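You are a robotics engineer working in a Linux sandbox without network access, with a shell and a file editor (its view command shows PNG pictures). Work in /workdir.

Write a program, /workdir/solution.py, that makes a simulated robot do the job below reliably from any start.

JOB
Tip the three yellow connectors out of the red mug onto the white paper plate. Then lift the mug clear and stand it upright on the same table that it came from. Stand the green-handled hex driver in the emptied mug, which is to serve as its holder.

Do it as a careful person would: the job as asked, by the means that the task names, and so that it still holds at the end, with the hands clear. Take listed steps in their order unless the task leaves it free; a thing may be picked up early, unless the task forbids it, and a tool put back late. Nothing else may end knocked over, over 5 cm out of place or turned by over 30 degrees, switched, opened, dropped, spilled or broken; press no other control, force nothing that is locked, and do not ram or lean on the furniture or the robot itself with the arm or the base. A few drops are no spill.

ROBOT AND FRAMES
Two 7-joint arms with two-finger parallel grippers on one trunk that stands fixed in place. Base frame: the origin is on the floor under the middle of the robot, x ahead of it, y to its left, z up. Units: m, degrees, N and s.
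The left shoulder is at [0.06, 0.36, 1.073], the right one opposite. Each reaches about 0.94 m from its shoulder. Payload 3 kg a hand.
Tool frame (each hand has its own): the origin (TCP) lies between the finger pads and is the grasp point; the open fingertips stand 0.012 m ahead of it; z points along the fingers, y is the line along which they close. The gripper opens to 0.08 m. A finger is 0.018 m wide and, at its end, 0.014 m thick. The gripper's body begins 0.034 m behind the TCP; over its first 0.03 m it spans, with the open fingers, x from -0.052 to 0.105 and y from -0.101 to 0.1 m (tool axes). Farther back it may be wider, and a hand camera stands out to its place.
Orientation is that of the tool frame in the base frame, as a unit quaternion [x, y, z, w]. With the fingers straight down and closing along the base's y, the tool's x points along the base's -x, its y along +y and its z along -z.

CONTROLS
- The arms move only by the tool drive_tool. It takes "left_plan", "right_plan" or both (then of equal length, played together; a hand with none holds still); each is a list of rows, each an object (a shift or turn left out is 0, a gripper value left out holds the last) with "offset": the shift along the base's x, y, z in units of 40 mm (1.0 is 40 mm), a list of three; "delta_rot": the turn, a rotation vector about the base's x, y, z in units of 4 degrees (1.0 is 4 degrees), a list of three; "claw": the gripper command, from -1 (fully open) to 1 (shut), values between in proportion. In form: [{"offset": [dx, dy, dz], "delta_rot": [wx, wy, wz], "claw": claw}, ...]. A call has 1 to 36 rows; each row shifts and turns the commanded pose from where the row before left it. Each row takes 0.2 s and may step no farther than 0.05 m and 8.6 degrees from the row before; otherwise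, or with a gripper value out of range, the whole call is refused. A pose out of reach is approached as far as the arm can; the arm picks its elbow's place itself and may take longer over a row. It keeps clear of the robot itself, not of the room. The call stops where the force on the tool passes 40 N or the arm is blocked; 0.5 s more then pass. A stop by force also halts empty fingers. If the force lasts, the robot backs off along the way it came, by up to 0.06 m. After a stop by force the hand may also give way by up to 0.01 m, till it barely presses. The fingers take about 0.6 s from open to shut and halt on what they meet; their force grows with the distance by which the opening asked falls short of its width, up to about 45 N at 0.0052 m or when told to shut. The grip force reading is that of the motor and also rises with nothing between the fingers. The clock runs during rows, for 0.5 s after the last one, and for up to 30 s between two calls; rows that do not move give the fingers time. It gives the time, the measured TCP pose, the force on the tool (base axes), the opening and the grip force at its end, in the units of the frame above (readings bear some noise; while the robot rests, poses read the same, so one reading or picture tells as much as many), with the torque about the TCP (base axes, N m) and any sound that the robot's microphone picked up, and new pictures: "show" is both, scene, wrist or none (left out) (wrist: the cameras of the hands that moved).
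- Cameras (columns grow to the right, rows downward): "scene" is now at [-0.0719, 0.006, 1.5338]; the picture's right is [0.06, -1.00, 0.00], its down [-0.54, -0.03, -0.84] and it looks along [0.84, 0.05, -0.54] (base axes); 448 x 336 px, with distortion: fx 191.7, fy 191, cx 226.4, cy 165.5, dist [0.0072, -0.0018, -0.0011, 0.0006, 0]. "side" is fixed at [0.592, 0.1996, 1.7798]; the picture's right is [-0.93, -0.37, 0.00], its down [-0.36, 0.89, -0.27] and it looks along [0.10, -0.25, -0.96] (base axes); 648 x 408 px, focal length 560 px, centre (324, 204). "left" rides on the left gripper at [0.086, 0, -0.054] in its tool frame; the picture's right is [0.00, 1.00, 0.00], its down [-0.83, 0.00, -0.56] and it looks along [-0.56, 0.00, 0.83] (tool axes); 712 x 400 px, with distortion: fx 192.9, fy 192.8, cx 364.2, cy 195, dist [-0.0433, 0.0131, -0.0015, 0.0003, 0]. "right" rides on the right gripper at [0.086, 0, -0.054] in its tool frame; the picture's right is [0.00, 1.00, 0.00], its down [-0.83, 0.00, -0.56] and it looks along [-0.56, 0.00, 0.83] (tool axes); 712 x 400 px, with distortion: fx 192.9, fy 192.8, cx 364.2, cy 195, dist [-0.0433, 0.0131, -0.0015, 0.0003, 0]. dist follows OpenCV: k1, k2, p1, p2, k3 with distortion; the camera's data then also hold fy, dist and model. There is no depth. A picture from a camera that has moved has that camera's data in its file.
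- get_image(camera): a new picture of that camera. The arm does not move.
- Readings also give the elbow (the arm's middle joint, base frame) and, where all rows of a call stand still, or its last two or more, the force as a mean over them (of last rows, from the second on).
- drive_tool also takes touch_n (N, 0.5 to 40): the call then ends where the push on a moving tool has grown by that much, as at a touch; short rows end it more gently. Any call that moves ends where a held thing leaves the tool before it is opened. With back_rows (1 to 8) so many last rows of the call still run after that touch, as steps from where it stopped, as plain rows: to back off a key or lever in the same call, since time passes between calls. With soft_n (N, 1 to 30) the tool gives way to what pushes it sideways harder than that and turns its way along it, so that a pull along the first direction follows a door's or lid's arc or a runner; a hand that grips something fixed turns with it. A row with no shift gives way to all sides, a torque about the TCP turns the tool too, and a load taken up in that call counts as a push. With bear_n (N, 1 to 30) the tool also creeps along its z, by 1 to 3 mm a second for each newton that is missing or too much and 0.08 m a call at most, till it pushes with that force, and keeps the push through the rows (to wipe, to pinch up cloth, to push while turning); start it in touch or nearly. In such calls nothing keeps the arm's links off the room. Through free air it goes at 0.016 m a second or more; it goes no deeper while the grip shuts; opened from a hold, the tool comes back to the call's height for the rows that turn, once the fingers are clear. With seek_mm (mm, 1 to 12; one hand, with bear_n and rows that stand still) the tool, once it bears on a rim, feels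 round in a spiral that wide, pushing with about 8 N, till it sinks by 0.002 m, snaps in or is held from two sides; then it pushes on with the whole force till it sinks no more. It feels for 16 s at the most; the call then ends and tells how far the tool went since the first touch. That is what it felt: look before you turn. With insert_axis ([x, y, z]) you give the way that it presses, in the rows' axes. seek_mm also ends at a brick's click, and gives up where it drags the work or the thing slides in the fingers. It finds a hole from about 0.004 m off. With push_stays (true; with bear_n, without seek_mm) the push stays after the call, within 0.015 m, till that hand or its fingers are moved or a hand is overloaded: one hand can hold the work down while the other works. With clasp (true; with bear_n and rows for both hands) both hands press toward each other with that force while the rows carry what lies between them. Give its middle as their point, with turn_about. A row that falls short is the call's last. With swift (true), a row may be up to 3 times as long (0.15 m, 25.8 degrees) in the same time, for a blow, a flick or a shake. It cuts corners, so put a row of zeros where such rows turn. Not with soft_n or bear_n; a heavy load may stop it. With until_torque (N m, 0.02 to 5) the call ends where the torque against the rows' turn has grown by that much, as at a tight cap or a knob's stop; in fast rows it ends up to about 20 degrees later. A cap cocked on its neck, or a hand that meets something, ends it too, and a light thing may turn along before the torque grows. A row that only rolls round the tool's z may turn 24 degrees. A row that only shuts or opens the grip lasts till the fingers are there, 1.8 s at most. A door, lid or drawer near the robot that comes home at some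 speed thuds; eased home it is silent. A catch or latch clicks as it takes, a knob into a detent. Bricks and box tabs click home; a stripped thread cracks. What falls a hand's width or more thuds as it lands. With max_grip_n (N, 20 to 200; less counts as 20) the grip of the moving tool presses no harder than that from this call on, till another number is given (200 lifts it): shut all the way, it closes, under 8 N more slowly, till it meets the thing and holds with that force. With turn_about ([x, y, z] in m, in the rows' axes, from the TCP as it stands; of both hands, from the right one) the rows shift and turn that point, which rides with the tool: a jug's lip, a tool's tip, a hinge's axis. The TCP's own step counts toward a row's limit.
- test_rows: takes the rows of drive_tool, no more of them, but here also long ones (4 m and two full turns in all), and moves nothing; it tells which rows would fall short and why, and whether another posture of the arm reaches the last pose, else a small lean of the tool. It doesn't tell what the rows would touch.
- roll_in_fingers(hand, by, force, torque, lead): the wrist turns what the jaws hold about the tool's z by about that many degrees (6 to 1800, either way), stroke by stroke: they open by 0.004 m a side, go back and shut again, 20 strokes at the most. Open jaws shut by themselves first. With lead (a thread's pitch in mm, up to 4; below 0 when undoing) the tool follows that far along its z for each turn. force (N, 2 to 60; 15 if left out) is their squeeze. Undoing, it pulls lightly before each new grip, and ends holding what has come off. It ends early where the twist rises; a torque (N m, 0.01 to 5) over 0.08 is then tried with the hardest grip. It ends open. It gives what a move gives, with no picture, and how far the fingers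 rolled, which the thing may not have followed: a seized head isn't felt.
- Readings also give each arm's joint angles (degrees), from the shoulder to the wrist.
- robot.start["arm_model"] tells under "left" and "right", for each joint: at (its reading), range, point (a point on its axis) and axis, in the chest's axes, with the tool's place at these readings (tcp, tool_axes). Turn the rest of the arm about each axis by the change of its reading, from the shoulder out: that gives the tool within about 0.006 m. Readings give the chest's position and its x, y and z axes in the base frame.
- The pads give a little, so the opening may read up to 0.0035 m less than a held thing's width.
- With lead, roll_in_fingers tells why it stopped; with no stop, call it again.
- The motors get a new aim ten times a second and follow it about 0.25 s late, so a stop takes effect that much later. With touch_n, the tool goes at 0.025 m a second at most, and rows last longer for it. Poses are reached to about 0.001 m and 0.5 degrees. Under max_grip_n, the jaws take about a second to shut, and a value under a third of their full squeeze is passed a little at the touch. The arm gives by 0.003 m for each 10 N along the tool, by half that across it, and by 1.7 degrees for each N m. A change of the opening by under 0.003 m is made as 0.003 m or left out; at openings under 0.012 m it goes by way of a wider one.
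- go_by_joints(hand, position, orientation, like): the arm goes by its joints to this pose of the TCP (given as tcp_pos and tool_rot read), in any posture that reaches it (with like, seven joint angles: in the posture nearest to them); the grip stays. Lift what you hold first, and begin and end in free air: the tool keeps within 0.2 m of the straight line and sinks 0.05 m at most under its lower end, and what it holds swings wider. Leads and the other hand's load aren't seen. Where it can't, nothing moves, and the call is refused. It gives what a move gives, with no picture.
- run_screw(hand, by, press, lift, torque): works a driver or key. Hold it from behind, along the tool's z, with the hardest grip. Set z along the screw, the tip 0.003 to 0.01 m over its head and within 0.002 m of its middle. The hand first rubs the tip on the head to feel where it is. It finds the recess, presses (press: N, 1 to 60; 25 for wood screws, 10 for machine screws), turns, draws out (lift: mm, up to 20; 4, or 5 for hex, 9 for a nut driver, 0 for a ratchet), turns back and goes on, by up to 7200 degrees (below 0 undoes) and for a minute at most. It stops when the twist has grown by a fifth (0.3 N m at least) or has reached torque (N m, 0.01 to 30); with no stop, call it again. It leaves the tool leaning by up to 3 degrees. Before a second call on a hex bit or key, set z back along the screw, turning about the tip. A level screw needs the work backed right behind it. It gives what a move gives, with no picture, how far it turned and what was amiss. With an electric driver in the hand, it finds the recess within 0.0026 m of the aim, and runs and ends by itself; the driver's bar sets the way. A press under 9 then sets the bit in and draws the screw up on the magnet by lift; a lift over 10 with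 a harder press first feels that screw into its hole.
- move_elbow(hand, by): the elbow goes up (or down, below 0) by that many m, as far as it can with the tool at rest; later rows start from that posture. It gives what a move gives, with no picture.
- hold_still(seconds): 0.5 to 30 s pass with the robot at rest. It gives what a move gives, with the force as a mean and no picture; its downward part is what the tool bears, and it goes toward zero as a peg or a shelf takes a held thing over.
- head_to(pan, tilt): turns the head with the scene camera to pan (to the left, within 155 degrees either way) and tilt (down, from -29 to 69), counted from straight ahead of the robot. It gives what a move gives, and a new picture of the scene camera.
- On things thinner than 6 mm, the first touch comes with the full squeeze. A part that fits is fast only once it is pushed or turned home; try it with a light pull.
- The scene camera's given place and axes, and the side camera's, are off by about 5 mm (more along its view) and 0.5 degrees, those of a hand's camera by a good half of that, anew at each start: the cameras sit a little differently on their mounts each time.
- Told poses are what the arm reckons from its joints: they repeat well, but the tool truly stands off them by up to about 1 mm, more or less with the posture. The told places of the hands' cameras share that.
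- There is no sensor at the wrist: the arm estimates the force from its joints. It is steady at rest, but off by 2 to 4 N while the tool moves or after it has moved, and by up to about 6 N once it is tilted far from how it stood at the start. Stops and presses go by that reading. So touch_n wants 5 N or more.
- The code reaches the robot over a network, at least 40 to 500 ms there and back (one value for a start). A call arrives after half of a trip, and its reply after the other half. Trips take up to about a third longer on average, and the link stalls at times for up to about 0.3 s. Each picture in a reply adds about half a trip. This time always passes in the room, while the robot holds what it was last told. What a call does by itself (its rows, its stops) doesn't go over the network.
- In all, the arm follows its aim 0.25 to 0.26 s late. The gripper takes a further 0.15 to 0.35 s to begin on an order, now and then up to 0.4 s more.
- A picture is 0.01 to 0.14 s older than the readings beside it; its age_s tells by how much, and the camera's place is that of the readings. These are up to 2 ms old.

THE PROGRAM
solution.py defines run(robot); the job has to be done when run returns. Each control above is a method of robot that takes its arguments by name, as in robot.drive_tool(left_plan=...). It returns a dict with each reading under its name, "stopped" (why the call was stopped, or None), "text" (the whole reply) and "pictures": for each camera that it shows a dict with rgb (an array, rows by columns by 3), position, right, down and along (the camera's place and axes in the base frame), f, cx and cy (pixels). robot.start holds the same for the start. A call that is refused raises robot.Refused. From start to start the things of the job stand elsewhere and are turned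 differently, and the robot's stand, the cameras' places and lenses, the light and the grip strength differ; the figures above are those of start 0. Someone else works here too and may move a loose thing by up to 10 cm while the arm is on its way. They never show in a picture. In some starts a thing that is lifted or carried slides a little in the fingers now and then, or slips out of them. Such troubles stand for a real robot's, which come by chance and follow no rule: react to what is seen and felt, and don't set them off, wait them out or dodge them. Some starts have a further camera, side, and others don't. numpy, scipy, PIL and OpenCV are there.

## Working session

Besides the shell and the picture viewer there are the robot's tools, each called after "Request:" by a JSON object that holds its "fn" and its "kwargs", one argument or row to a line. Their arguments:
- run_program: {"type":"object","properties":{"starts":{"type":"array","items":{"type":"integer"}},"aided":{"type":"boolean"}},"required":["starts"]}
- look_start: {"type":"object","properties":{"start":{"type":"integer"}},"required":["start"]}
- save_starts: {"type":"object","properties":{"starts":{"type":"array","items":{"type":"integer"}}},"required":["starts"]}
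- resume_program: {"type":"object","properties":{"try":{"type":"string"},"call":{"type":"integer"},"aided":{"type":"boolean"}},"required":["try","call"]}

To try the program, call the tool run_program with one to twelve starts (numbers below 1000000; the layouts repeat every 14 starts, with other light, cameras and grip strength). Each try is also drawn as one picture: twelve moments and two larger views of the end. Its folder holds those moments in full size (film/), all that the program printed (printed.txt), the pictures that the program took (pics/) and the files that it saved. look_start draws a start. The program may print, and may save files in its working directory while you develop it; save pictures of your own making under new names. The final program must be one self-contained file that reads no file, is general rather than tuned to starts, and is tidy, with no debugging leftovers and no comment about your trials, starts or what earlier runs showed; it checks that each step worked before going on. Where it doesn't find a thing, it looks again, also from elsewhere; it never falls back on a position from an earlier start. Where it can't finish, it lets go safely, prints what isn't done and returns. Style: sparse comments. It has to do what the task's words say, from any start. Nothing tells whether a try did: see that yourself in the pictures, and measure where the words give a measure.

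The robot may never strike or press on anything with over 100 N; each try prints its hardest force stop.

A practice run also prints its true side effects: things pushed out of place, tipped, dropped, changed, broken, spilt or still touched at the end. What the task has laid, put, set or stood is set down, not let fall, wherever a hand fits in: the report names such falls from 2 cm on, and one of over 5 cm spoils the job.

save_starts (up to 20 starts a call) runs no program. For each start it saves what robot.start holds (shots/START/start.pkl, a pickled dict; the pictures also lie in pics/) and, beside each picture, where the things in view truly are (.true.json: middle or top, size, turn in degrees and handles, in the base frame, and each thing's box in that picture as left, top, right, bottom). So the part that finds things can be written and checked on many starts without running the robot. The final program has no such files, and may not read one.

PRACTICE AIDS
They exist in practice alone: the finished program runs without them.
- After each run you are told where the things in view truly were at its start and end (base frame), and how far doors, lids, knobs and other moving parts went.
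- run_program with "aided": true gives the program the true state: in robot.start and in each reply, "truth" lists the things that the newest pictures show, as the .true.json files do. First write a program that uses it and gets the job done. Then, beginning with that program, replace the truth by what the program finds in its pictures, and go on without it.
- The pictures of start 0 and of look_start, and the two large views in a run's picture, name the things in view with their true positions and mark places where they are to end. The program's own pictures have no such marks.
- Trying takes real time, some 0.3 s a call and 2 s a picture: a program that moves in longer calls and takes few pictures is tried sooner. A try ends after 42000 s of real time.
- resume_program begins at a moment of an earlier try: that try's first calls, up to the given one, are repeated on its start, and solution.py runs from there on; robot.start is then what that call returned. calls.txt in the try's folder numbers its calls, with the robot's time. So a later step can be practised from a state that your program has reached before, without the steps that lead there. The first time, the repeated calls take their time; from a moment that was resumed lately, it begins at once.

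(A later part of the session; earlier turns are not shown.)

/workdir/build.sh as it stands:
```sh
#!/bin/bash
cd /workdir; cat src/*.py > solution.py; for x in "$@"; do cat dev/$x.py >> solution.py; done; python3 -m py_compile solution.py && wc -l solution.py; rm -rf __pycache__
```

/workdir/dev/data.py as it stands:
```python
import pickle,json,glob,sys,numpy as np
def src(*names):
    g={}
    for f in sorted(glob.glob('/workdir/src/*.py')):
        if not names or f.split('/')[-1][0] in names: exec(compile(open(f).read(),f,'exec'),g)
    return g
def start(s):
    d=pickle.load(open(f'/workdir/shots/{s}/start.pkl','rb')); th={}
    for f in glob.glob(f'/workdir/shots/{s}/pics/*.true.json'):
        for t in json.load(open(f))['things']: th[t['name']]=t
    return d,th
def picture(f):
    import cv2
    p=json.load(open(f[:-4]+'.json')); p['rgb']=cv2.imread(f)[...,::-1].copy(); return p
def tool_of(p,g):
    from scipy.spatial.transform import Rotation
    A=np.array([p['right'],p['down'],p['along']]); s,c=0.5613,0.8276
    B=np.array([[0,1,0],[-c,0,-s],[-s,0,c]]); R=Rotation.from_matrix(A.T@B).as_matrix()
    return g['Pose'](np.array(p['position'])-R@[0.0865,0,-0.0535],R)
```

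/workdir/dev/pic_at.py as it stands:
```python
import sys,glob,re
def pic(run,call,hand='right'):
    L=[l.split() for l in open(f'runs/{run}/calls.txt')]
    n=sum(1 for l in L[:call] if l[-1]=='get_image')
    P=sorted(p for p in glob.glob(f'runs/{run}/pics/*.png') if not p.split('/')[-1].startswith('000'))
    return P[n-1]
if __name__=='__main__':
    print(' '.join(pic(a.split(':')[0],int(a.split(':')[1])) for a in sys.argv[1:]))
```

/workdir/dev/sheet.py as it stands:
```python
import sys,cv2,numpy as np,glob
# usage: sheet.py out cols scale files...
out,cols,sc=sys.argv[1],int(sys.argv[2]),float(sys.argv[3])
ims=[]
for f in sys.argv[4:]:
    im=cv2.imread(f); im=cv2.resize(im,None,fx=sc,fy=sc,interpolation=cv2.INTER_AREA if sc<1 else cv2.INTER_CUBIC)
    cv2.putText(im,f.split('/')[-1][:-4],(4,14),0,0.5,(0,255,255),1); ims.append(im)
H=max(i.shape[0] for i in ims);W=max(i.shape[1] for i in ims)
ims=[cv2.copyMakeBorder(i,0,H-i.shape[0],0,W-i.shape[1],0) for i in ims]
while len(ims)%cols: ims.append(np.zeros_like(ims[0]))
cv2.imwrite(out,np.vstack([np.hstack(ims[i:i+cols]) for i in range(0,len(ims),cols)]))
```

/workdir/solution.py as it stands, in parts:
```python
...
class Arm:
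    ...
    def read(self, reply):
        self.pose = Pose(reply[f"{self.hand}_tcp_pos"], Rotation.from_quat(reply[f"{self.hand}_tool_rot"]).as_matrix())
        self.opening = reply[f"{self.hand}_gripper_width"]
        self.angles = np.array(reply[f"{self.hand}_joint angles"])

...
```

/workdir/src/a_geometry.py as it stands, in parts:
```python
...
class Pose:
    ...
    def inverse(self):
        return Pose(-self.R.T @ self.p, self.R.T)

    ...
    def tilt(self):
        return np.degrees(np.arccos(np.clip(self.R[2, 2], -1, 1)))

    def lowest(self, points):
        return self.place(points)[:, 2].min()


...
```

```bash
cd /workdir; ls runs | cut -d_ -f1 | uniq -c | head -14 | tr '\n' ' '; ls runs/008* | head -20; grep -n -i "driver\|lean" dev/e4.py | head -30; grep -h -i "driver" runs/00[4-9]*/printed.txt | head -30 | cut -c1-200
```

```text
      1 002       1 003       1 004       6 005      12 006       1 008       2 009       4 010       8 011      12 012       8 013       6 014      12 015       6 016 calls.txt
film
film.png
log.txt
pics
printed.txt
solution.py
20:    for n in ('mug', 'paper plate', 'hex driver'): T(n, robot.start)
57:        d = T('hex driver', o); dc = np.array(d['centre']); yaw = (d['yaw'] + 235) % 360 - 235
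60:        o = quiet(L, [(np.array([g[0], g[1], 0.95]), rz((yaw + y0) / 2) @ DOWN), (np.array([g[0], g[1], 0.87]), R)], '', 'hex driver', claw=-0.2); y0 = yaw
61:        if np.linalg.norm(np.array(T('hex driver', o)['centre']) - dc) < 0.003: break
62:        print('driver moved', T('hex driver', o))
63:    quiet(L, [(np.array([g[0], g[1], 0.76]), R)], '', 'hex driver', step=0.02)
64:    quiet(L, [(np.array([g[0], g[1], 0.7535]), R)], 'at', 'hex driver', step=0.003, touch_n=5)
66:    o = quiet(L, [(L.p + [0, 0, 0.05], R)], 'lift', 'hex driver', step=0.02)
72:    o = quiet(L, [(L.p + [0, 0, 0.1], R), (np.array([c[0], c[1] + 0.1, 0.98]), rz((yaw + 90) / 2) @ DOWN), (np.array([c[0], c[1] + 0.05, 1.0]), rz(az + 180) @ ry(30) @ DOWN), (top - Rp @ tipl, Rp)], 'carry', 'hex driver')
74:    d = T('hex driver', o); ce = np.array(d['centre']); gp = L.p + L.R @ [0, 0, 0.005]
78:    o = quiet(L, [(tip + [0, 0, 0.11] - Rp @ tipl, Rp), (tip + [0, 0, 0.06] - Rp @ tipl, Rp)], 'in', 'hex driver', step=0.02)
79:    o = quiet(L, [(tip - Rp @ tipl, Rp)], 'in', 'hex driver', step=0.012, touch_n=6)
80:    ax = Rp @ (tipl - [0, 0, 0.005]); lean = np.degrees(np.arctan2(-ax @ u, -ax[2]))
81:    Rq = Rot.from_rotvec(np.cross([0, 0, 1], u) * np.radians(14 - lean)).as_matrix() @ Rp
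82:    o = quiet(L, [(tip - Rq @ tipl, Rq)], 'lean', 'hex driver', step=0.006, touch_n=6)
84:    quiet(L, [(L.p - 0.07 * L.R[:, 2], L.R)], 'away', 'hex driver', step=0.015)
85:    o = robot.hold_still(seconds=20); print(T('hex driver', o)); print('plate', first['paper plate']['centre'], T('paper plate', o)['centre'])
{'name': 'hex driver', 'centre': [0.718, 0.056, 0.82], 'size': [0.172, 0.017, 0.017], 'yaw': 112.0, 'tilt': 57, 'foot_top_z': [0.743, 0.897]}
{'name': 'hex driver', 'centre': [0.667, -0.044, 0.82], 'size': [0.172, 0.017, 0.017], 'yaw': 113.0, 'tilt': 57, 'foot_top_z': [0.744, 0.897]}
{'name': 'hex driver', 'centre': [0.667, 0.006, 0.82], 'size': [0.172, 0.017, 0.017], 'yaw': 113.0, 'tilt': 57, 'foot_top_z': [0.743, 0.897]}
{'name': 'hex driver', 'centre': [0.668, -0.043, 0.82], 'size': [0.172, 0.017, 0.017], 'yaw': 111.0, 'tilt': 57, 'foot_top_z': [0.743, 0.897]}
{'name': 'hex driver', 'centre': [0.685, 0.008, 0.82], 'size': [0.172, 0.017, 0.017], 'yaw': 111.0, 'tilt': 57, 'foot_top_z': [0.743, 0.897]}
Not done: standing the driver in the mug.
Setback: the driver does not come to lie within an easy grip
Not done: standing the driver in the mug.
Setback: the driver does not come to lie within an easy grip
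Setback: the driver does not come to lie within an easy grip
Setback: the driver does not come to lie within an easy grip
Setback: the driver does not come to lie within an easy grip
Setback: the driver does not stand in the mug
Not done: standing the driver in the mug.
```

```bash
cd /workdir; ./build.sh; python3 -c "
import numpy as np; print(np.unique([],axis=0))
import ast,re
s=open('solution.py').read(); t=ast.parse(s)
print(max(map(len,s.splitlines())))
names=[n.name for n in ast.walk(t) if isinstance(n,(ast.FunctionDef,ast.ClassDef))]+[x.id for n in t.body if isinstance(n,ast.Assign) for x in ast.walk(n.targets[0]) if isinstance(x,ast.Name)]
print([n for n in names if len(re.findall(r'\b'+n+r'\b',s))<2])
"; grep -n "open(\|pickle\|imwrite\|truth\|print(\|#" solution.py; sed -n '/# The connectors/,/def lay_connector/p' solution.py; md5sum solution.py
```

```text
1354 solution.py
[]
120
['__matmul__', '__add__']
13:# Mug frame: origin under the middle of its foot, z toward the mouth, handle toward -x.
19:CONNECTORS, CONNECTOR_AREA = 3, 270  # mm^2 from above
22:# Driver frame: origin in the middle of its green grip, x toward the tip.
25:# Tool frame.
33:# The left hand's x, y and yaw for looking over the table; the right hand mirrors them.
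816:    # Looking
887:    # The mug
1060:                self.park_both(*lookout)  # From elsewhere, a way that seemed blocked may show as free.
1070:    # The connectors
1145:    # The driver
1299:    # Running
1340:                print(f"Setback: {why}")
1349:        print("Not done: emptying the mug and standing it down, and standing the driver in it.")
1352:        print("Not done: getting all three connectors onto the plate.")
1354:        print("Not done: standing the driver in the mug.")
    # The connectors

    def check_connectors(self):
        """Count them on the plate; bring back any that lies beside it, and level a pile that may hide one."""
        arm, views = self.arms_by_side(self.plate[1] > self.mug.p[1])[0], []
        for yaw, distance in ((0, 0.25), (-50, 0.3), (50, 0.3), (0, 0.35), (-50, 0.3), (50, 0.3), (0, 0.25)):
            views = views[-2:] + [self.look_at(arm, self.plate, yaw, 72, distance)]
            self.plate = self.search("plate", self.spot_plate, views[-1:])
            patches = find_connectors(views[-1], self.plate)
            self.plated = [place for place, count in patches if flat_distance(place, self.plate) < PLATE_R
                           for _ in range(count)]
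            if len(self.plated) >= CONNECTORS:
                return
            strays = [place for place, _ in patches if flat_distance(place, self.plate) >= PLATE_R]
            if strays and len(views) > 1:
                self.take_connector(arm, min(strays, key=lambda place: flat_distance(place, self.plate)), views)
                self.lay_connector(arm)
                views = []
        if views:
            for place in np.unique(self.plated, axis=0):
                self.level_pile(arm, place, views)
        raise Setback("not all connectors show on the plate")

    def reach_down(self, arm, places, views):
        """Poses with the fingertips at these places and the hand turned so as to have the most room."""
        rim = self.plate + circle(PLATE_R, PLATE_H, 120)
        clutter = Clutter(views, self.table, places, np.vstack([solid_mug(self.mug), rim]))

        def room(poses):
            return min(clutter.room(pose.place(HAND)) for pose in poses)

        options = [[Pose(place + FINGERTIP * Z, turn(Z, yaw) @ turn(Y, lean) @ DOWN) for place in places]
                   for lean in (0, 20, -20) for yaw in range(-180, 180, 15)]
        best = max((poses for poses in options if arm.chain.reaches(poses + [poses[0] + 0.15 * Z], 10)),
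                   key=lambda poses: min(room(poses), 0.025) - poses[0].R[2, 2] / 20, default=None)
        if best is None or room(best) < 0.004:
            raise Setback("the hand cannot get at a connector")
        return best

    def level_pile(self, arm, place, views):
        """Pass the shut fingers just over the height of a lying connector."""
        half = 0.036 * heading(azimuth(self.plate - place) + 75)
        start, end = self.reach_down(arm, np.append(place[:2], self.table + 0.0155) + [-half, half], views)
        arm.grip(0)
        self.travel(arm, start + 0.04 * Z)
        arm.move([start, end], step=0.005, touch=8)
        arm.move([arm.pose + 0.04 * Z], step=0.02)

    def take_connector(self, arm, place, views):
        goal, = self.reach_down(arm, np.array([[*place[:2], self.table]]), views)
        arm.grip(AJAR)
        self.travel(arm, goal + 0.06 * Z)
        seen = [place for place, _ in find_connectors(arm.look(), np.append(goal.p[:2], self.table))
                if flat_distance(place, goal.p) < 0.015]
        if not seen:
            raise Setback("the stray connector is not where it was")
        goal.p[:2] = seen[0][:2]
        if arm.move([goal + 0.06 * Z, goal + 0.01 * Z], step=0.01, touch=8):
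            raise Setback("the hand met something above the connector")
        arm.move([goal + -0.005 * Z], step=0.002, touch=5)
        arm.grip(0)
        if not 0.005 < arm.opening < 0.025:
            arm.grip(AJAR)
            raise Setback("the fingers missed the connector")
        arm.hold(CONNECTOR_POINTS, arm.pose.inverse() @ Pose(np.append(goal.p[:2], self.table)))
        arm.move([arm.pose + 0.03 * Z], step=0.01)

    def lay_connector(self, arm):
2d8819a1a86874dff24c6d90cefb02c2  solution.py
```

```bash
cd /workdir; ./build.sh probe odd
```

```text
1443 solution.py
```

Request:
{"fn": "run_program", "kwargs": {
  "starts": [188,189,191]
}}

```text
start 188: the program ran to its end; ended at 204 s after 105 calls; force stops 0; side effects: none; picture: runs/046_start188/film.png
truly, at the start (base frame, m): mug middle [0.642, 0.02, 0.787], turned 180.0 degrees; paper plate middle [0.685, -0.198, 0.749], turned 99.0 degrees; power connector middle [0.646, 0.012, 0.751], turned 0.0 degrees; power connector middle [0.674, 0.012, 0.751], turned 0.0 degrees; power connector middle [0.66, 0.035, 0.751], turned 0.0 degrees; second window-side table top top [0.925, 0.363, 0.74], turned -88.0 degrees; hex driver middle [0.608, 0.324, 0.748], turned -62.0 degrees
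truly, at the end (base frame, m): mug middle [0.639, 0.021, 0.787], turned 180.0 degrees; paper plate middle [0.685, -0.198, 0.749], turned 99.0 degrees; power connector middle [0.689, -0.2, 0.749], turned -29.0 degrees; power connector middle [0.645, -0.205, 0.749], turned 16.0 degrees; power connector middle [0.662, -0.16, 0.749], turned -134.0 degrees; second window-side table top top [0.925, 0.363, 0.74], turned -88.0 degrees; hex driver middle [0.608, 0.324, 0.748], turned -62.0 degrees; tool pouch middle [0.887, -0.027, 0.791], turned 90.0 degrees; slim can middle [0.782, 0.516, 0.807], turned 55.0 degrees; mobile phone middle [0.965, -0.386, 0.744], turned -50.0 degrees; build sheet middle [1.052, -0.117, 0.74], its own corners [[0.877, -0.069, 0.74], [0.949, -0.267, 0.74], [1.228, -0.165, 0.741], [1.156, 0.032, 0.74]], 100% lying open
Setback: the hand cannot get at a connector

start 189: the program ran to its end; ended at 174 s after 99 calls; force stops 0; side effects: none; picture: runs/046_start189/film.png
truly, at the start (base frame, m): mug middle [0.642, 0.02, 0.787], turned 180.0 degrees; paper plate middle [0.68, -0.243, 0.749], turned -83.0 degrees; power connector middle [0.646, 0.012, 0.751], turned 0.0 degrees; power connector middle [0.674, 0.012, 0.751], turned 0.0 degrees; power connector middle [0.66, 0.035, 0.751], turned 0.0 degrees; second window-side table top top [0.925, 0.363, 0.74], turned -88.0 degrees; hex driver middle [0.754, 0.215, 0.748], turned -124.0 degrees
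truly, at the end (base frame, m): mug middle [0.641, 0.021, 0.787], turned -178.0 degrees; paper plate middle [0.682, -0.253, 0.749], turned -74.0 degrees; power connector middle [0.684, -0.265, 0.749], turned -10.0 degrees; power connector middle [0.698, -0.211, 0.753], turned -73.0 degrees; power connector middle [0.652, -0.242, 0.749], turned -46.0 degrees; second window-side table top top [0.925, 0.363, 0.74], turned -88.0 degrees; hex driver middle [0.754, 0.215, 0.748], turned -124.0 degrees; tool pouch middle [0.887, -0.027, 0.791], turned 90.0 degrees; mobile phone middle [0.965, -0.386, 0.744], turned -50.0 degrees; slim can middle [0.782, 0.516, 0.807], turned 55.0 degrees; build sheet middle [1.052, -0.117, 0.74], its own corners [[0.877, -0.069, 0.74], [0.949, -0.267, 0.74], [1.228, -0.165, 0.741], [1.156, 0.032, 0.74]], 100% lying open; paper cup middle [1.024, -0.517, 0.786], turned -24.0 degrees

start 191: the program ran to its end; ended at 155 s after 99 calls; force stops 0; side effects: none; picture: runs/046_start191/film.png
truly, at the start (base frame, m): mug middle [0.642, 0.07, 0.787], turned 180.0 degrees; paper plate middle [0.662, -0.206, 0.749], turned 4.0 degrees; power connector middle [0.646, 0.062, 0.751], turned 0.0 degrees; power connector middle [0.674, 0.062, 0.751], turned 0.0 degrees; power connector middle [0.66, 0.085, 0.751], turned 0.0 degrees; second window-side table top top [0.925, 0.413, 0.74], turned -88.0 degrees; hex driver middle [0.79, 0.397, 0.748], turned 42.0 degrees
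truly, at the end (base frame, m): mug middle [0.641, 0.071, 0.787], turned -178.0 degrees; paper plate middle [0.681, -0.174, 0.749], turned 3.0 degrees; power connector middle [0.697, -0.136, 0.749], turned 25.0 degrees; power connector middle [0.716, -0.196, 0.753], turned 158.0 degrees; power connector middle [0.663, -0.204, 0.749], turned -82.0 degrees; second window-side table top top [0.925, 0.413, 0.74], turned -88.0 degrees; hex driver middle [0.79, 0.397, 0.748], turned 42.0 degrees; tool pouch middle [0.887, 0.023, 0.791], turned 90.0 degrees; mobile phone middle [0.965, -0.336, 0.744], turned -50.0 degrees; slim can middle [0.782, 0.566, 0.807], turned 55.0 degrees; build sheet middle [1.052, -0.067, 0.74], its own corners [[0.877, -0.019, 0.74], [0.949, -0.217, 0.74], [1.228, -0.115, 0.741], [1.156, 0.082, 0.74]], 100% lying open
```

```bash
cd /workdir; grep -n "find_plate\|find_conn\|take_conn\|STOP" runs/046_start191/log.txt | cut -c1-140; ./build.sh; md5sum solution.py
```

```text
3:0s c2 find_plate [662, -204, 742] score 0.71 
13:22s c19 find_plate [660, -204, 740] score 0.72 
15:25s c21 find_plate [662, -204, 740] score 0.74 
30:57s c43   STOP stopped in row 8 (right hand): the force on the tool changed by as much as was asked; the commanded 
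37:67s c49 find_plate [660, -204, 740] score 0.76 
41:75s c54 find_plate [660, -206, 740] score 0.76 
42:75s c54 find_connectors [([128, -37], 2), ([100, -67], 1)] true [] 
43:78s c56 find_plate [660, -206, 740] score 0.77 
44:78s c56 find_connectors [([128, -37], 2), ([101, -67], 1)] true [] 
45:84s c59 find_connectors [([27, 27], 3), ([-3, -2], 1)] true [] 
46:89s c61   STOP stopped in row 6 (right hand): the force on the tool changed by as much as was asked; the commanded 
47:92s c63 take_connector 0.0209 
48:97s c65   STOP stopped in row 11 (right hand): the force on the tool changed by as much as was asked; the commanded
50:102s c69 find_plate [680, -172, 740] score 0.76 
51:102s c69 find_connectors [([107, -71], 2), ([-17, -32], 1)] true [] 
52:105s c71 find_plate [682, -174, 740] score 0.70 
53:105s c71 find_connectors [([107, -68], 2), ([-18, -30], 1)] true [] 
54:108s c74 find_connectors [([0, -2], 2)] true [] 
55:114s c76   STOP stopped in row 7 (right hand): the force on the tool changed by as much as was asked; the commanded 
56:116s c78 take_connector 0.0212 
57:122s c80   STOP stopped in row 11 (right hand): the force on the tool changed by as much as was asked; the commanded
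59:126s c84 find_plate [680, -174, 740] score 0.75 
60:126s c84 find_connectors [([19, 38], 1), ([-17, -30], 1), ([171, -90], 1)] true [] 
61:131s c86 find_plate [680, -174, 740] score 0.74 
62:131s c86 find_connectors [([170, -89], 1), ([18, 39], 1), ([-17, -29], 1)] true [] 
63:136s c89 find_connectors [([1, -2], 1)] true [] 
64:141s c91   STOP stopped in row 7 (right hand): the force on the tool changed by as much as was asked; the commanded 
65:143s c93 take_connector 0.0078 
66:149s c95   STOP stopped in row 11 (right hand): the force on the tool changed by as much as was asked; the commanded
68:155s c99 find_plate [682, -174, 740] score 0.73 
69:155s c99 find_connectors [([16, 39], 1), ([-19, -30], 1), ([37, -21], 1)] true [] 
1354 solution.py
2d8819a1a86874dff24c6d90cefb02c2  solution.py
```

Request:
{"fn": "run_program", "kwargs": {
  "starts": [200,201,202,203,204,205,206,207,208,209,210,211]
}}

```text
start 200: the program ran to its end; ended at 278 s after 168 calls; force stops 0; side effects: none; picture: runs/047_start200/film.png
truly, at the start (base frame, m): mug middle [0.642, 0.02, 0.787], turned 180.0 degrees; paper plate middle [0.669, -0.264, 0.749], turned 69.0 degrees; power connector middle [0.646, 0.012, 0.751], turned 0.0 degrees; power connector middle [0.674, 0.012, 0.751], turned 0.0 degrees; power connector middle [0.66, 0.035, 0.751], turned 0.0 degrees; second window-side table top top [0.925, 0.363, 0.74], turned -88.0 degrees; hex driver middle [0.659, 0.316, 0.748], turned -4.0 degrees
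truly, at the end (base frame, m): mug middle [0.641, 0.003, 0.787], turned 180.0 degrees; paper plate middle [0.674, -0.258, 0.749], turned 63.0 degrees; power connector middle [0.695, -0.234, 0.749], turned -79.0 degrees; power connector middle [0.722, -0.219, 0.753], turned 81.0 degrees; power connector middle [0.622, -0.224, 0.753], turned -99.0 degrees; second window-side table top top [0.925, 0.363, 0.74], turned -88.0 degrees; hex driver middle [0.658, -0.013, 0.82], turned 90.0 degrees; tool pouch middle [0.887, -0.027, 0.791], turned 90.0 degrees
Setback: it slipped out of the fingers
Setback: not all connectors show on the plate
Setback: not all connectors show on the plate

start 201: the program ran to its end; ended at 261 s after 194 calls; force stops 0; side effects: connector on the floor; connector on the floor; connector on the floor; picture: runs/047_start201/film.png
truly, at the start (base frame, m): mug middle [0.642, -0.03, 0.787], turned 180.0 degrees; paper plate middle [0.669, -0.229, 0.749], turned 95.0 degrees; power connector middle [0.646, -0.038, 0.751], turned 0.0 degrees; power connector middle [0.674, -0.038, 0.751], turned 0.0 degrees; power connector middle [0.66, -0.015, 0.751], turned 0.0 degrees; second window-side table top top [0.925, 0.313, 0.74], turned -88.0 degrees; hex driver middle [0.621, 0.374, 0.748], turned -4.0 degrees; slim can middle [0.782, 0.466, 0.807], turned 55.0 degrees
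truly, at the end (base frame, m): mug middle [0.284, -0.055, 0.047], turned 58.0 degrees; paper plate middle [0.669, -0.23, 0.749], turned 95.0 degrees; power connector middle [0.292, 0.009, 0.004], turned 131.0 degrees; power connector middle [1.609, 0.437, 0.004], turned -27.0 degrees; power connector middle [0.273, 0.278, 0.004], turned -96.0 degrees; second window-side table top top [0.925, 0.313, 0.74], turned -88.0 degrees; hex driver middle [0.621, 0.374, 0.748], turned -4.0 degrees; slim can middle [0.782, 0.466, 0.807], turned 55.0 degrees; slim can middle [0.876, 0.541, 0.807], turned 13.0 degrees
Setback: it slipped out of the fingers
Setback: the mug is not to be seen
Setback: the mug is not to be seen
Setback: the mug is not to be seen
Setback: the mug is not to be seen
Setback: the mug is not to be seen
Setback: the mug is not to be seen
Setback: the mug is not to be seen
Not done: emptying the mug and standing it down, and standing the driver in it.

start 202: the program ran to its end; ended at 231 s after 136 calls; force stops 0; side effects: none; picture: runs/047_start202/film.png
truly, at the start (base frame, m): mug middle [0.642, 0.02, 0.787], turned 180.0 degrees; paper plate middle [0.685, -0.198, 0.749], turned 99.0 degrees; power connector middle [0.646, 0.012, 0.751], turned 0.0 degrees; power connector middle [0.674, 0.012, 0.751], turned 0.0 degrees; power connector middle [0.66, 0.035, 0.751], turned 0.0 degrees; second window-side table top top [0.925, 0.363, 0.74], turned -88.0 degrees; hex driver middle [0.608, 0.324, 0.748], turned -62.0 degrees
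truly, at the end (base frame, m): mug middle [0.641, 0.019, 0.787], turned -179.0 degrees; paper plate middle [0.685, -0.198, 0.749], turned 99.0 degrees; power connector middle [0.642, -0.232, 0.749], turned 51.0 degrees; power connector middle [0.676, -0.198, 0.749], turned 79.0 degrees; power connector middle [0.713, -0.175, 0.749], turned -39.0 degrees; second window-side table top top [0.925, 0.363, 0.74], turned -88.0 degrees; hex driver middle [0.659, 0.005, 0.82], turned 91.0 degrees; tool pouch middle [0.887, -0.027, 0.791], turned 90.0 degrees
Setback: the driver does not show in the fingers

start 203: the program ran to its end; ended at 173 s after 92 calls; force stops 0; side effects: none; picture: runs/047_start203/film.png
truly, at the start (base frame, m): mug middle [0.642, 0.02, 0.787], turned 180.0 degrees; paper plate middle [0.68, -0.243, 0.749], turned -83.0 degrees; power connector middle [0.646, 0.012, 0.751], turned 0.0 degrees; power connector middle [0.674, 0.012, 0.751], turned 0.0 degrees; power connector middle [0.66, 0.035, 0.751], turned 0.0 degrees; second window-side table top top [0.925, 0.363, 0.74], turned -88.0 degrees; hex driver middle [0.754, 0.215, 0.748], turned -124.0 degrees
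truly, at the end (base frame, m): mug middle [0.64, 0.021, 0.787], turned -179.0 degrees; paper plate middle [0.68, -0.243, 0.749], turned -83.0 degrees; power connector middle [0.668, -0.263, 0.749], turned 98.0 degrees; power connector middle [0.692, -0.238, 0.749], turned 69.0 degrees; power connector middle [0.695, -0.257, 0.753], turned 178.0 degrees; second window-side table top top [0.925, 0.363, 0.74], turned -88.0 degrees; hex driver middle [0.658, 0.006, 0.82], turned 91.0 degrees; tool pouch middle [0.887, -0.027, 0.791], turned 90.0 degrees

start 204: the program ran to its end; ended at 133 s after 94 calls; force stops 0; side effects: none; picture: runs/047_start204/film.png
truly, at the start (base frame, m): mug middle [0.642, 0.02, 0.787], turned 180.0 degrees; paper plate middle [0.674, -0.313, 0.749], turned 176.0 degrees; power connector middle [0.646, 0.012, 0.751], turned 0.0 degrees; power connector middle [0.674, 0.012, 0.751], turned 0.0 degrees; power connector middle [0.66, 0.035, 0.751], turned 0.0 degrees; second window-side table top top [0.925, 0.363, 0.74], turned -88.0 degrees; hex driver middle [0.751, 0.114, 0.748], turned -91.0 degrees
truly, at the end (base frame, m): mug middle [0.634, 0.008, 0.787], turned 180.0 degrees; paper plate middle [0.674, -0.313, 0.749], turned 176.0 degrees; power connector middle [0.659, -0.339, 0.753], turned -118.0 degrees; power connector middle [0.688, -0.348, 0.749], turned 95.0 degrees; power connector middle [0.648, -0.302, 0.749], turned -43.0 degrees; second window-side table top top [0.925, 0.363, 0.74], turned -88.0 degrees; hex driver middle [0.655, -0.007, 0.821], turned 88.0 degrees; tool pouch middle [0.887, -0.027, 0.791], turned 90.0 degrees

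start 205: the program ran to its end; ended at 130 s after 94 calls; force stops 0; side effects: none; picture: runs/047_start205/film.png
truly, at the start (base frame, m): mug middle [0.642, 0.07, 0.787], turned 180.0 degrees; paper plate middle [0.662, -0.206, 0.749], turned 4.0 degrees; power connector middle [0.646, 0.062, 0.751], turned 0.0 degrees; power connector middle [0.674, 0.062, 0.751], turned 0.0 degrees; second window-side table top top [0.925, 0.413, 0.74], turned -88.0 degrees; hex driver middle [0.79, 0.397, 0.748], turned 42.0 degrees
truly, at the end (base frame, m): mug middle [0.642, 0.07, 0.787], turned -178.0 degrees; paper plate middle [0.662, -0.206, 0.749], turned 3.0 degrees; power connector middle [0.653, -0.231, 0.749], turned 53.0 degrees; power connector middle [0.656, -0.207, 0.749], turned 70.0 degrees; power connector middle [0.638, -0.191, 0.749], turned 24.0 degrees; second window-side table top top [0.925, 0.413, 0.74], turned -88.0 degrees; hex driver middle [0.661, 0.055, 0.82], turned 91.0 degrees; tool pouch middle [0.887, 0.023, 0.791], turned 90.0 degrees

start 206: the program ran to its end; ended at 145 s after 92 calls; force stops 0; side effects: none; picture: runs/047_start206/film.png
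truly, at the start (base frame, m): mug middle [0.692, 0.07, 0.787], turned 180.0 degrees; paper plate middle [0.748, -0.133, 0.749], turned 3.0 degrees; power connector middle [0.696, 0.062, 0.751], turned 0.0 degrees; power connector middle [0.724, 0.062, 0.751], turned 0.0 degrees; power connector middle [0.71, 0.085, 0.751], turned 0.0 degrees; second window-side table top top [0.975, 0.413, 0.74], turned -88.0 degrees; hex driver middle [0.84, 0.206, 0.748], turned 13.0 degrees
truly, at the end (base frame, m): mug middle [0.69, 0.062, 0.787], turned 180.0 degrees; paper plate middle [0.748, -0.133, 0.749], turned 3.0 degrees; power connector middle [0.757, -0.169, 0.749], turned 167.0 degrees; power connector middle [0.772, -0.105, 0.749], turned 29.0 degrees; power connector middle [0.733, -0.12, 0.753], turned -169.0 degrees; second window-side table top top [0.975, 0.413, 0.74], turned -88.0 degrees; hex driver middle [0.707, 0.047, 0.82], turned 91.0 degrees; tool pouch middle [0.937, 0.023, 0.791], turned 90.0 degrees

start 207: the program ran to its end; ended at 140 s after 94 calls; force stops 0; side effects: none; picture: runs/047_start207/film.png
truly, at the start (base frame, m): mug middle [0.642, 0.02, 0.787], turned 180.0 degrees; paper plate middle [0.727, -0.301, 0.749], turned -72.0 degrees; power connector middle [0.646, 0.012, 0.751], turned 0.0 degrees; power connector middle [0.674, 0.012, 0.751], turned 0.0 degrees; power connector middle [0.66, 0.035, 0.751], turned 0.0 degrees; second window-side table top top [0.925, 0.363, 0.74], turned -88.0 degrees; hex driver middle [0.831, 0.28, 0.748], turned -100.0 degrees; slim can middle [0.782, 0.516, 0.807], turned 55.0 degrees
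truly, at the end (base frame, m): mug middle [0.64, 0.024, 0.787], turned 175.0 degrees; paper plate middle [0.727, -0.301, 0.749], turned -72.0 degrees; power connector middle [0.742, -0.338, 0.749], turned 24.0 degrees; power connector middle [0.72, -0.326, 0.749], turned 156.0 degrees; power connector middle [0.669, -0.316, 0.753], turned 56.0 degrees; second window-side table top top [0.925, 0.363, 0.74], turned -88.0 degrees; hex driver middle [0.656, 0.008, 0.82], turned 90.0 degrees; tool pouch middle [0.887, -0.027, 0.791], turned 90.0 degrees

start 208: the program ran to its end; ended at 144 s after 92 calls; force stops 0; side effects: none; picture: runs/047_start208/film.png
truly, at the start (base frame, m): mug middle [0.642, -0.03, 0.787], turned 180.0 degrees; paper plate middle [0.7, -0.296, 0.749], turned -90.0 degrees; power connector middle [0.646, -0.038, 0.751], turned 0.0 degrees; power connector middle [0.674, -0.038, 0.751], turned 0.0 degrees; power connector middle [0.66, -0.015, 0.751], turned 0.0 degrees; second window-side table top top [0.925, 0.313, 0.74], turned -88.0 degrees; hex driver middle [0.837, 0.125, 0.748], turned 43.0 degrees
truly, at the end (base frame, m): mug middle [0.643, -0.031, 0.787], turned 180.0 degrees; paper plate middle [0.7, -0.297, 0.749], turned -90.0 degrees; power connector middle [0.714, -0.298, 0.749], turned 92.0 degrees; power connector middle [0.693, -0.287, 0.749], turned 30.0 degrees; power connector middle [0.686, -0.359, 0.749], turned 169.0 degrees; second window-side table top top [0.925, 0.313, 0.74], turned -88.0 degrees; hex driver middle [0.661, -0.047, 0.82], turned 89.0 degrees; tool pouch middle [0.887, -0.077, 0.791], turned 90.0 degrees

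start 209: the program ran to its end; ended at 140 s after 92 calls; force stops 0; side effects: none; picture: runs/047_start209/film.png
truly, at the start (base frame, m): mug middle [0.642, 0.02, 0.787], turned 180.0 degrees; paper plate middle [0.678, -0.297, 0.749], turned 165.0 degrees; power connector middle [0.646, 0.012, 0.751], turned 0.0 degrees; power connector middle [0.674, 0.012, 0.751], turned 0.0 degrees; power connector middle [0.66, 0.035, 0.751], turned 0.0 degrees; second window-side table top top [0.925, 0.363, 0.74], turned -88.0 degrees; hex driver middle [0.742, 0.219, 0.748], turned 40.0 degrees; slim can middle [0.782, 0.516, 0.807], turned 55.0 degrees
truly, at the end (base frame, m): mug middle [0.642, 0.02, 0.787], turned 179.0 degrees; paper plate middle [0.678, -0.297, 0.749], turned 165.0 degrees; power connector middle [0.667, -0.275, 0.749], turned -88.0 degrees; power connector middle [0.7, -0.318, 0.749], turned -166.0 degrees; power connector middle [0.676, -0.348, 0.749], turned -10.0 degrees; second window-side table top top [0.925, 0.363, 0.74], turned -88.0 degrees; hex driver middle [0.66, 0.004, 0.82], turned 90.0 degrees; tool pouch middle [0.887, -0.027, 0.791], turned 90.0 degrees

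start 210: the program ran to its end; ended at 143 s after 94 calls; force stops 0; side effects: none; picture: runs/047_start210/film.png
truly, at the start (base frame, m): mug middle [0.692, 0.07, 0.787], turned 180.0 degrees; paper plate middle [0.712, -0.14, 0.749], turned -76.0 degrees; power connector middle [0.696, 0.062, 0.751], turned 0.0 degrees; power connector middle [0.724, 0.062, 0.751], turned 0.0 degrees; power connector middle [0.71, 0.085, 0.751], turned 0.0 degrees; second window-side table top top [0.975, 0.413, 0.74], turned -88.0 degrees; hex driver middle [0.811, 0.21, 0.748], turned -59.0 degrees
truly, at the end (base frame, m): mug middle [0.695, 0.071, 0.787], turned 179.0 degrees; paper plate middle [0.712, -0.14, 0.749], turned -76.0 degrees; power connector middle [0.707, -0.158, 0.749], turned 81.0 degrees; power connector middle [0.71, -0.135, 0.753], turned 30.0 degrees; power connector middle [0.682, -0.149, 0.749], turned -59.0 degrees; second window-side table top top [0.975, 0.413, 0.74], turned -88.0 degrees; hex driver middle [0.712, 0.055, 0.82], turned 90.0 degrees; tool pouch middle [0.937, 0.023, 0.791], turned 90.0 degrees

start 211: the program ran to its end; ended at 154 s after 93 calls; force stops 0; side effects: none; picture: runs/047_start211/film.png
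truly, at the start (base frame, m): mug middle [0.642, -0.03, 0.787], turned 180.0 degrees; paper plate middle [0.735, -0.366, 0.749], turned 95.0 degrees; power connector middle [0.646, -0.038, 0.751], turned 0.0 degrees; power connector middle [0.674, -0.038, 0.751], turned 0.0 degrees; power connector middle [0.66, -0.015, 0.751], turned 0.0 degrees; second window-side table top top [0.925, 0.313, 0.74], turned -88.0 degrees; hex driver middle [0.762, 0.095, 0.748], turned 143.0 degrees; slim can middle [0.782, 0.466, 0.807], turned 55.0 degrees
truly, at the end (base frame, m): mug middle [0.644, -0.029, 0.787], turned -178.0 degrees; paper plate middle [0.735, -0.366, 0.749], turned 95.0 degrees; power connector middle [0.742, -0.373, 0.749], turned 114.0 degrees; power connector middle [0.721, -0.36, 0.749], turned 102.0 degrees; power connector middle [0.7, -0.404, 0.749], turned 122.0 degrees; second window-side table top top [0.925, 0.313, 0.74], turned -88.0 degrees; hex driver middle [0.663, -0.043, 0.82], turned 91.0 degrees; tool pouch middle [0.887, -0.077, 0.791], turned 90.0 degrees
```

View /workdir/runs/047_start201/film.png

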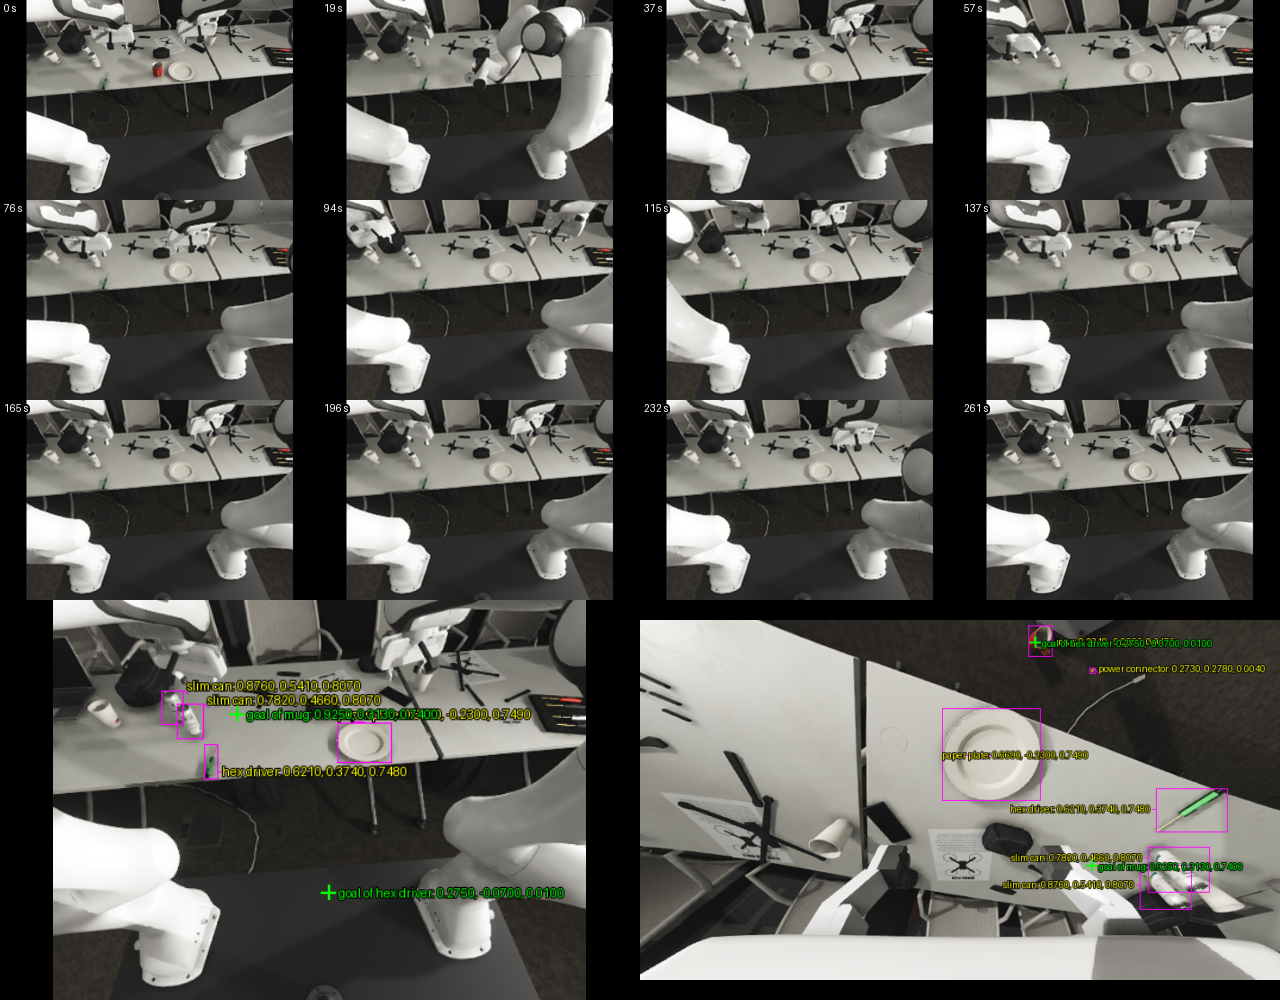

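```bash
cd /workdir; cp -r src dev/src_v7; cp solution.py dev/solution_047.py; sed -n 14,36p runs/047_start201/calls.txt | tr '\n' ';'; echo; sed -n 14,60p runs/047_start200/calls.txt | tr '\n' ';'; ls runs/047_start201/pics | head -40 | tr '\n' ' '
```

```text
14 18.8 s get_image;15 19.9 s drive_tool;16 20.0 s get_image;17 21.8 s drive_tool;18 23.2 s drive_tool;19 23.3 s get_image;20 26.4 s drive_tool;21 26.5 s get_image;22 30.6 s drive_tool;23 31.4 s drive_tool;24 31.5 s get_image;25 35.1 s drive_tool;26 36.8 s drive_tool;27 36.9 s get_image;28 37.3 s get_image;29 39.4 s drive_tool;30 41.2 s drive_tool;31 41.4 s get_image;32 41.7 s get_image;33 43.6 s drive_tool;34 45.2 s drive_tool;35 45.4 s get_image;36 45.7 s get_image;
14 19.0 s get_image;15 20.0 s drive_tool;16 20.1 s get_image;17 21.8 s drive_tool;18 23.3 s drive_tool;19 23.4 s get_image;20 25.9 s drive_tool;21 26.7 s drive_tool;22 26.9 s get_image;23 28.6 s drive_tool;24 33.5 s drive_tool;25 35.1 s drive_tool;26 35.3 s get_image;27 35.5 s get_image;28 36.1 s test_rows;29 37.4 s drive_tool;30 43.2 s drive_tool;31 43.4 s get_image;32 44.5 s drive_tool;33 46.1 s drive_tool;34 46.2 s get_image;35 47.8 s drive_tool;36 47.9 s get_image;37 50.0 s drive_tool;38 50.1 s get_image;39 51.2 s drive_tool;40 51.3 s get_image;41 52.8 s drive_tool;42 54.2 s drive_tool;43 54.4 s get_image;44 57.5 s drive_tool;45 57.7 s get_image;46 61.6 s drive_tool;47 61.8 s get_image;48 65.2 s drive_tool;49 65.3 s get_image;50 67.5 s drive_tool;51 67.7 s get_image;52 70.6 s drive_tool;53 70.7 s get_image;54 73.8 s drive_tool;55 74.0 s get_image;56 75.5 s drive_tool;57 75.6 s get_image;58 79.0 s drive_tool;59 79.1 s get_image;60 82.4 s drive_tool;000_left.json 000_left.png 000_right.json 000_right.png 000_scene.json 000_scene.png 000_side.json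 000_side.png 001_left.json 001_left.png 002_right.json 002_right.png 009_right.json 009_right.png 012_right.json 012_right.png 014_right.json 014_right.png 017_right.json 017_right.png 019_right.json 019_right.png 022_right.json 022_right.png 025_right.json 025_right.png 029_right.json 029_right.png 033_left.json 033_left.png 034_right.json 034_right.png 037_left.json 037_left.png 038_right.json 038_right.png 042_left.json 042_left.png 043_right.json 043_right.png 
```

```bash
cd /workdir; python3 dev/sheet.py view/s201.png 2 0.85 $(python3 dev/pic_at.py 047_start201:19 047_start201:21 047_start201:24 047_start200:19 047_start200:22 047_start200:27); python3 - <<'E'
import sys; sys.path.insert(0,'dev')
from data import *; from pic_at import pic
g=src()
for r,c in (('047_start201',19),('047_start201',21),('047_start201',24),('047_start200',19),('047_start200',22)):
    p=picture(pic(r,c)); t=g['tool_of'](p,g); print(r,c,t.p.round(3),t.R[:,2].round(2),t.R[:,1].round(2))
E
ls runs/047_start201/film
```

```text
00_0s.png
01_19s.png
02_37s.png
03_57s.png
04_76s.png
05_94s.png
06_115s.png
07_137s.png
08_165s.png
09_196s.png
10_232s.png
11_261s.pngTraceback (most recent call last):
  File "<stdin>", line 5, in <module>
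KeyError: 'tool_of'
```

View /workdir/view/s201.png

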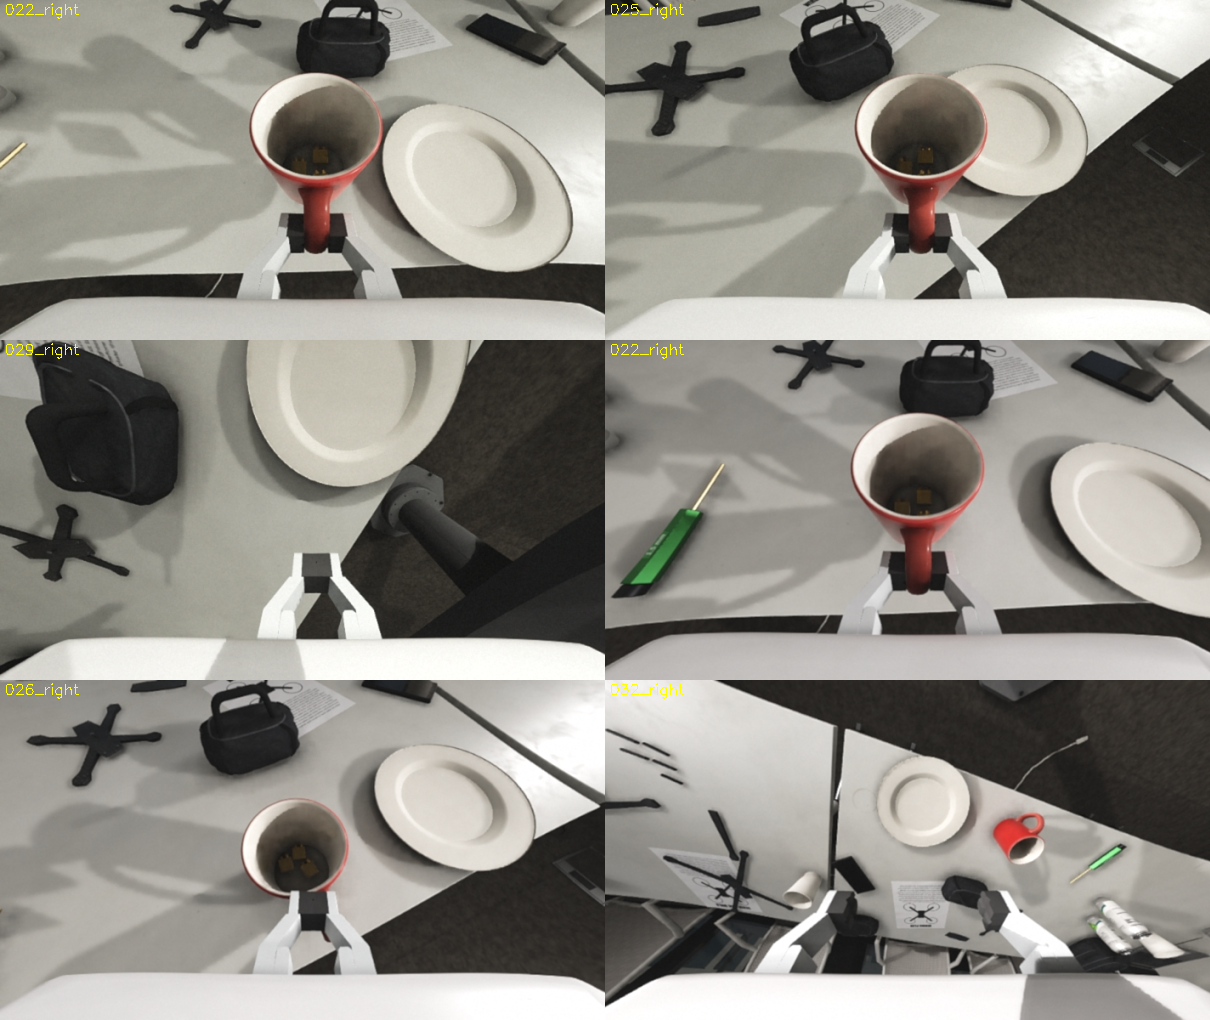

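```bash
cd /workdir; python3 - <<'E'
import sys; sys.path.insert(0,'dev')
from data import *; from pic_at import pic
g=src()
for r,c in (('047_start201',19),('047_start201',21),('047_start201',24),('047_start200',19),('047_start200',22)):
    p=picture(pic(r,c)); t=tool_of(p,g); m=t@g['handle_grip'](33).inverse()
    print(r,c,'tcp',t.p.round(3),'mug middle',(m@g['MUG_MIDDLE']).p.round(3),'tilt',round(m.tilt()),'yaw',round(g['azimuth'](np.cross(m.R[:,1],[0,0,1]))),'low',round(m.lowest(g['MUG_POINTS']),3))
E
cat dev/drop.py
```

```text
047_start201 19 tcp [ 0.593 -0.031  0.841] mug middle [ 0.657 -0.03   0.818] tilt 0 yaw 0 low 0.77
047_start201 21 tcp [ 0.607 -0.044  0.842] mug middle [ 0.66  -0.077  0.818] tilt 2 yaw -32 low 0.769
047_start201 24 tcp [ 0.656 -0.107  0.892] mug middle [ 0.667 -0.129  0.83 ] tilt 49 yaw -67 low 0.773
047_start200 19 tcp [0.595 0.019 0.839] mug middle [0.658 0.02  0.815] tilt 1 yaw 0 low 0.768
047_start200 22 tcp [ 0.602 -0.018  0.842] mug middle [ 0.66  -0.042  0.818] tilt 1 yaw -23 low 0.769

# ---- dev: emulate a slip-out at a chosen tilt ----
_carry, _D = Arm.carry, {}
def _dcarry(self, poses, **o):
    if self.load is MUG_POINTS and 'done' not in _D:
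        if 'at' not in _D:
            rng = np.random.default_rng(int(self.robot.start['left_tcp_pos'][2] * 1e4) + SEED)
            _D['at'], _D['back'], _D['peak'] = rng.choice(DROPS), False, 0
            LOG('will drop at', _D['at'])
        path = subdivide(self.pose @ self.held, poses, 0.02, 5)
        for i, p in enumerate(path):
            t = p.tilt(); _D['peak'] = max(_D['peak'], t)
            if (_D['at'] > 0 and t >= _D['at']) or (_D['at'] < 0 and _D['peak'] > 110 and t <= -_D['at']):
                _carry(self, path[:i + 1], **o); _D['done'] = 1
                self.grip(0.024); self.robot.hold_still(seconds=1.0); self.grip(0)
                LOG('DROPPED', t, self.opening)
                self.load = self.held = None
                raise Setback('it slipped out of the fingers (emulated)')
    return _carry(self, poses, **o)
Arm.carry = _dcarry
SEED, DROPS = 0, [22, 30, 35, 45, -45, -30]
```

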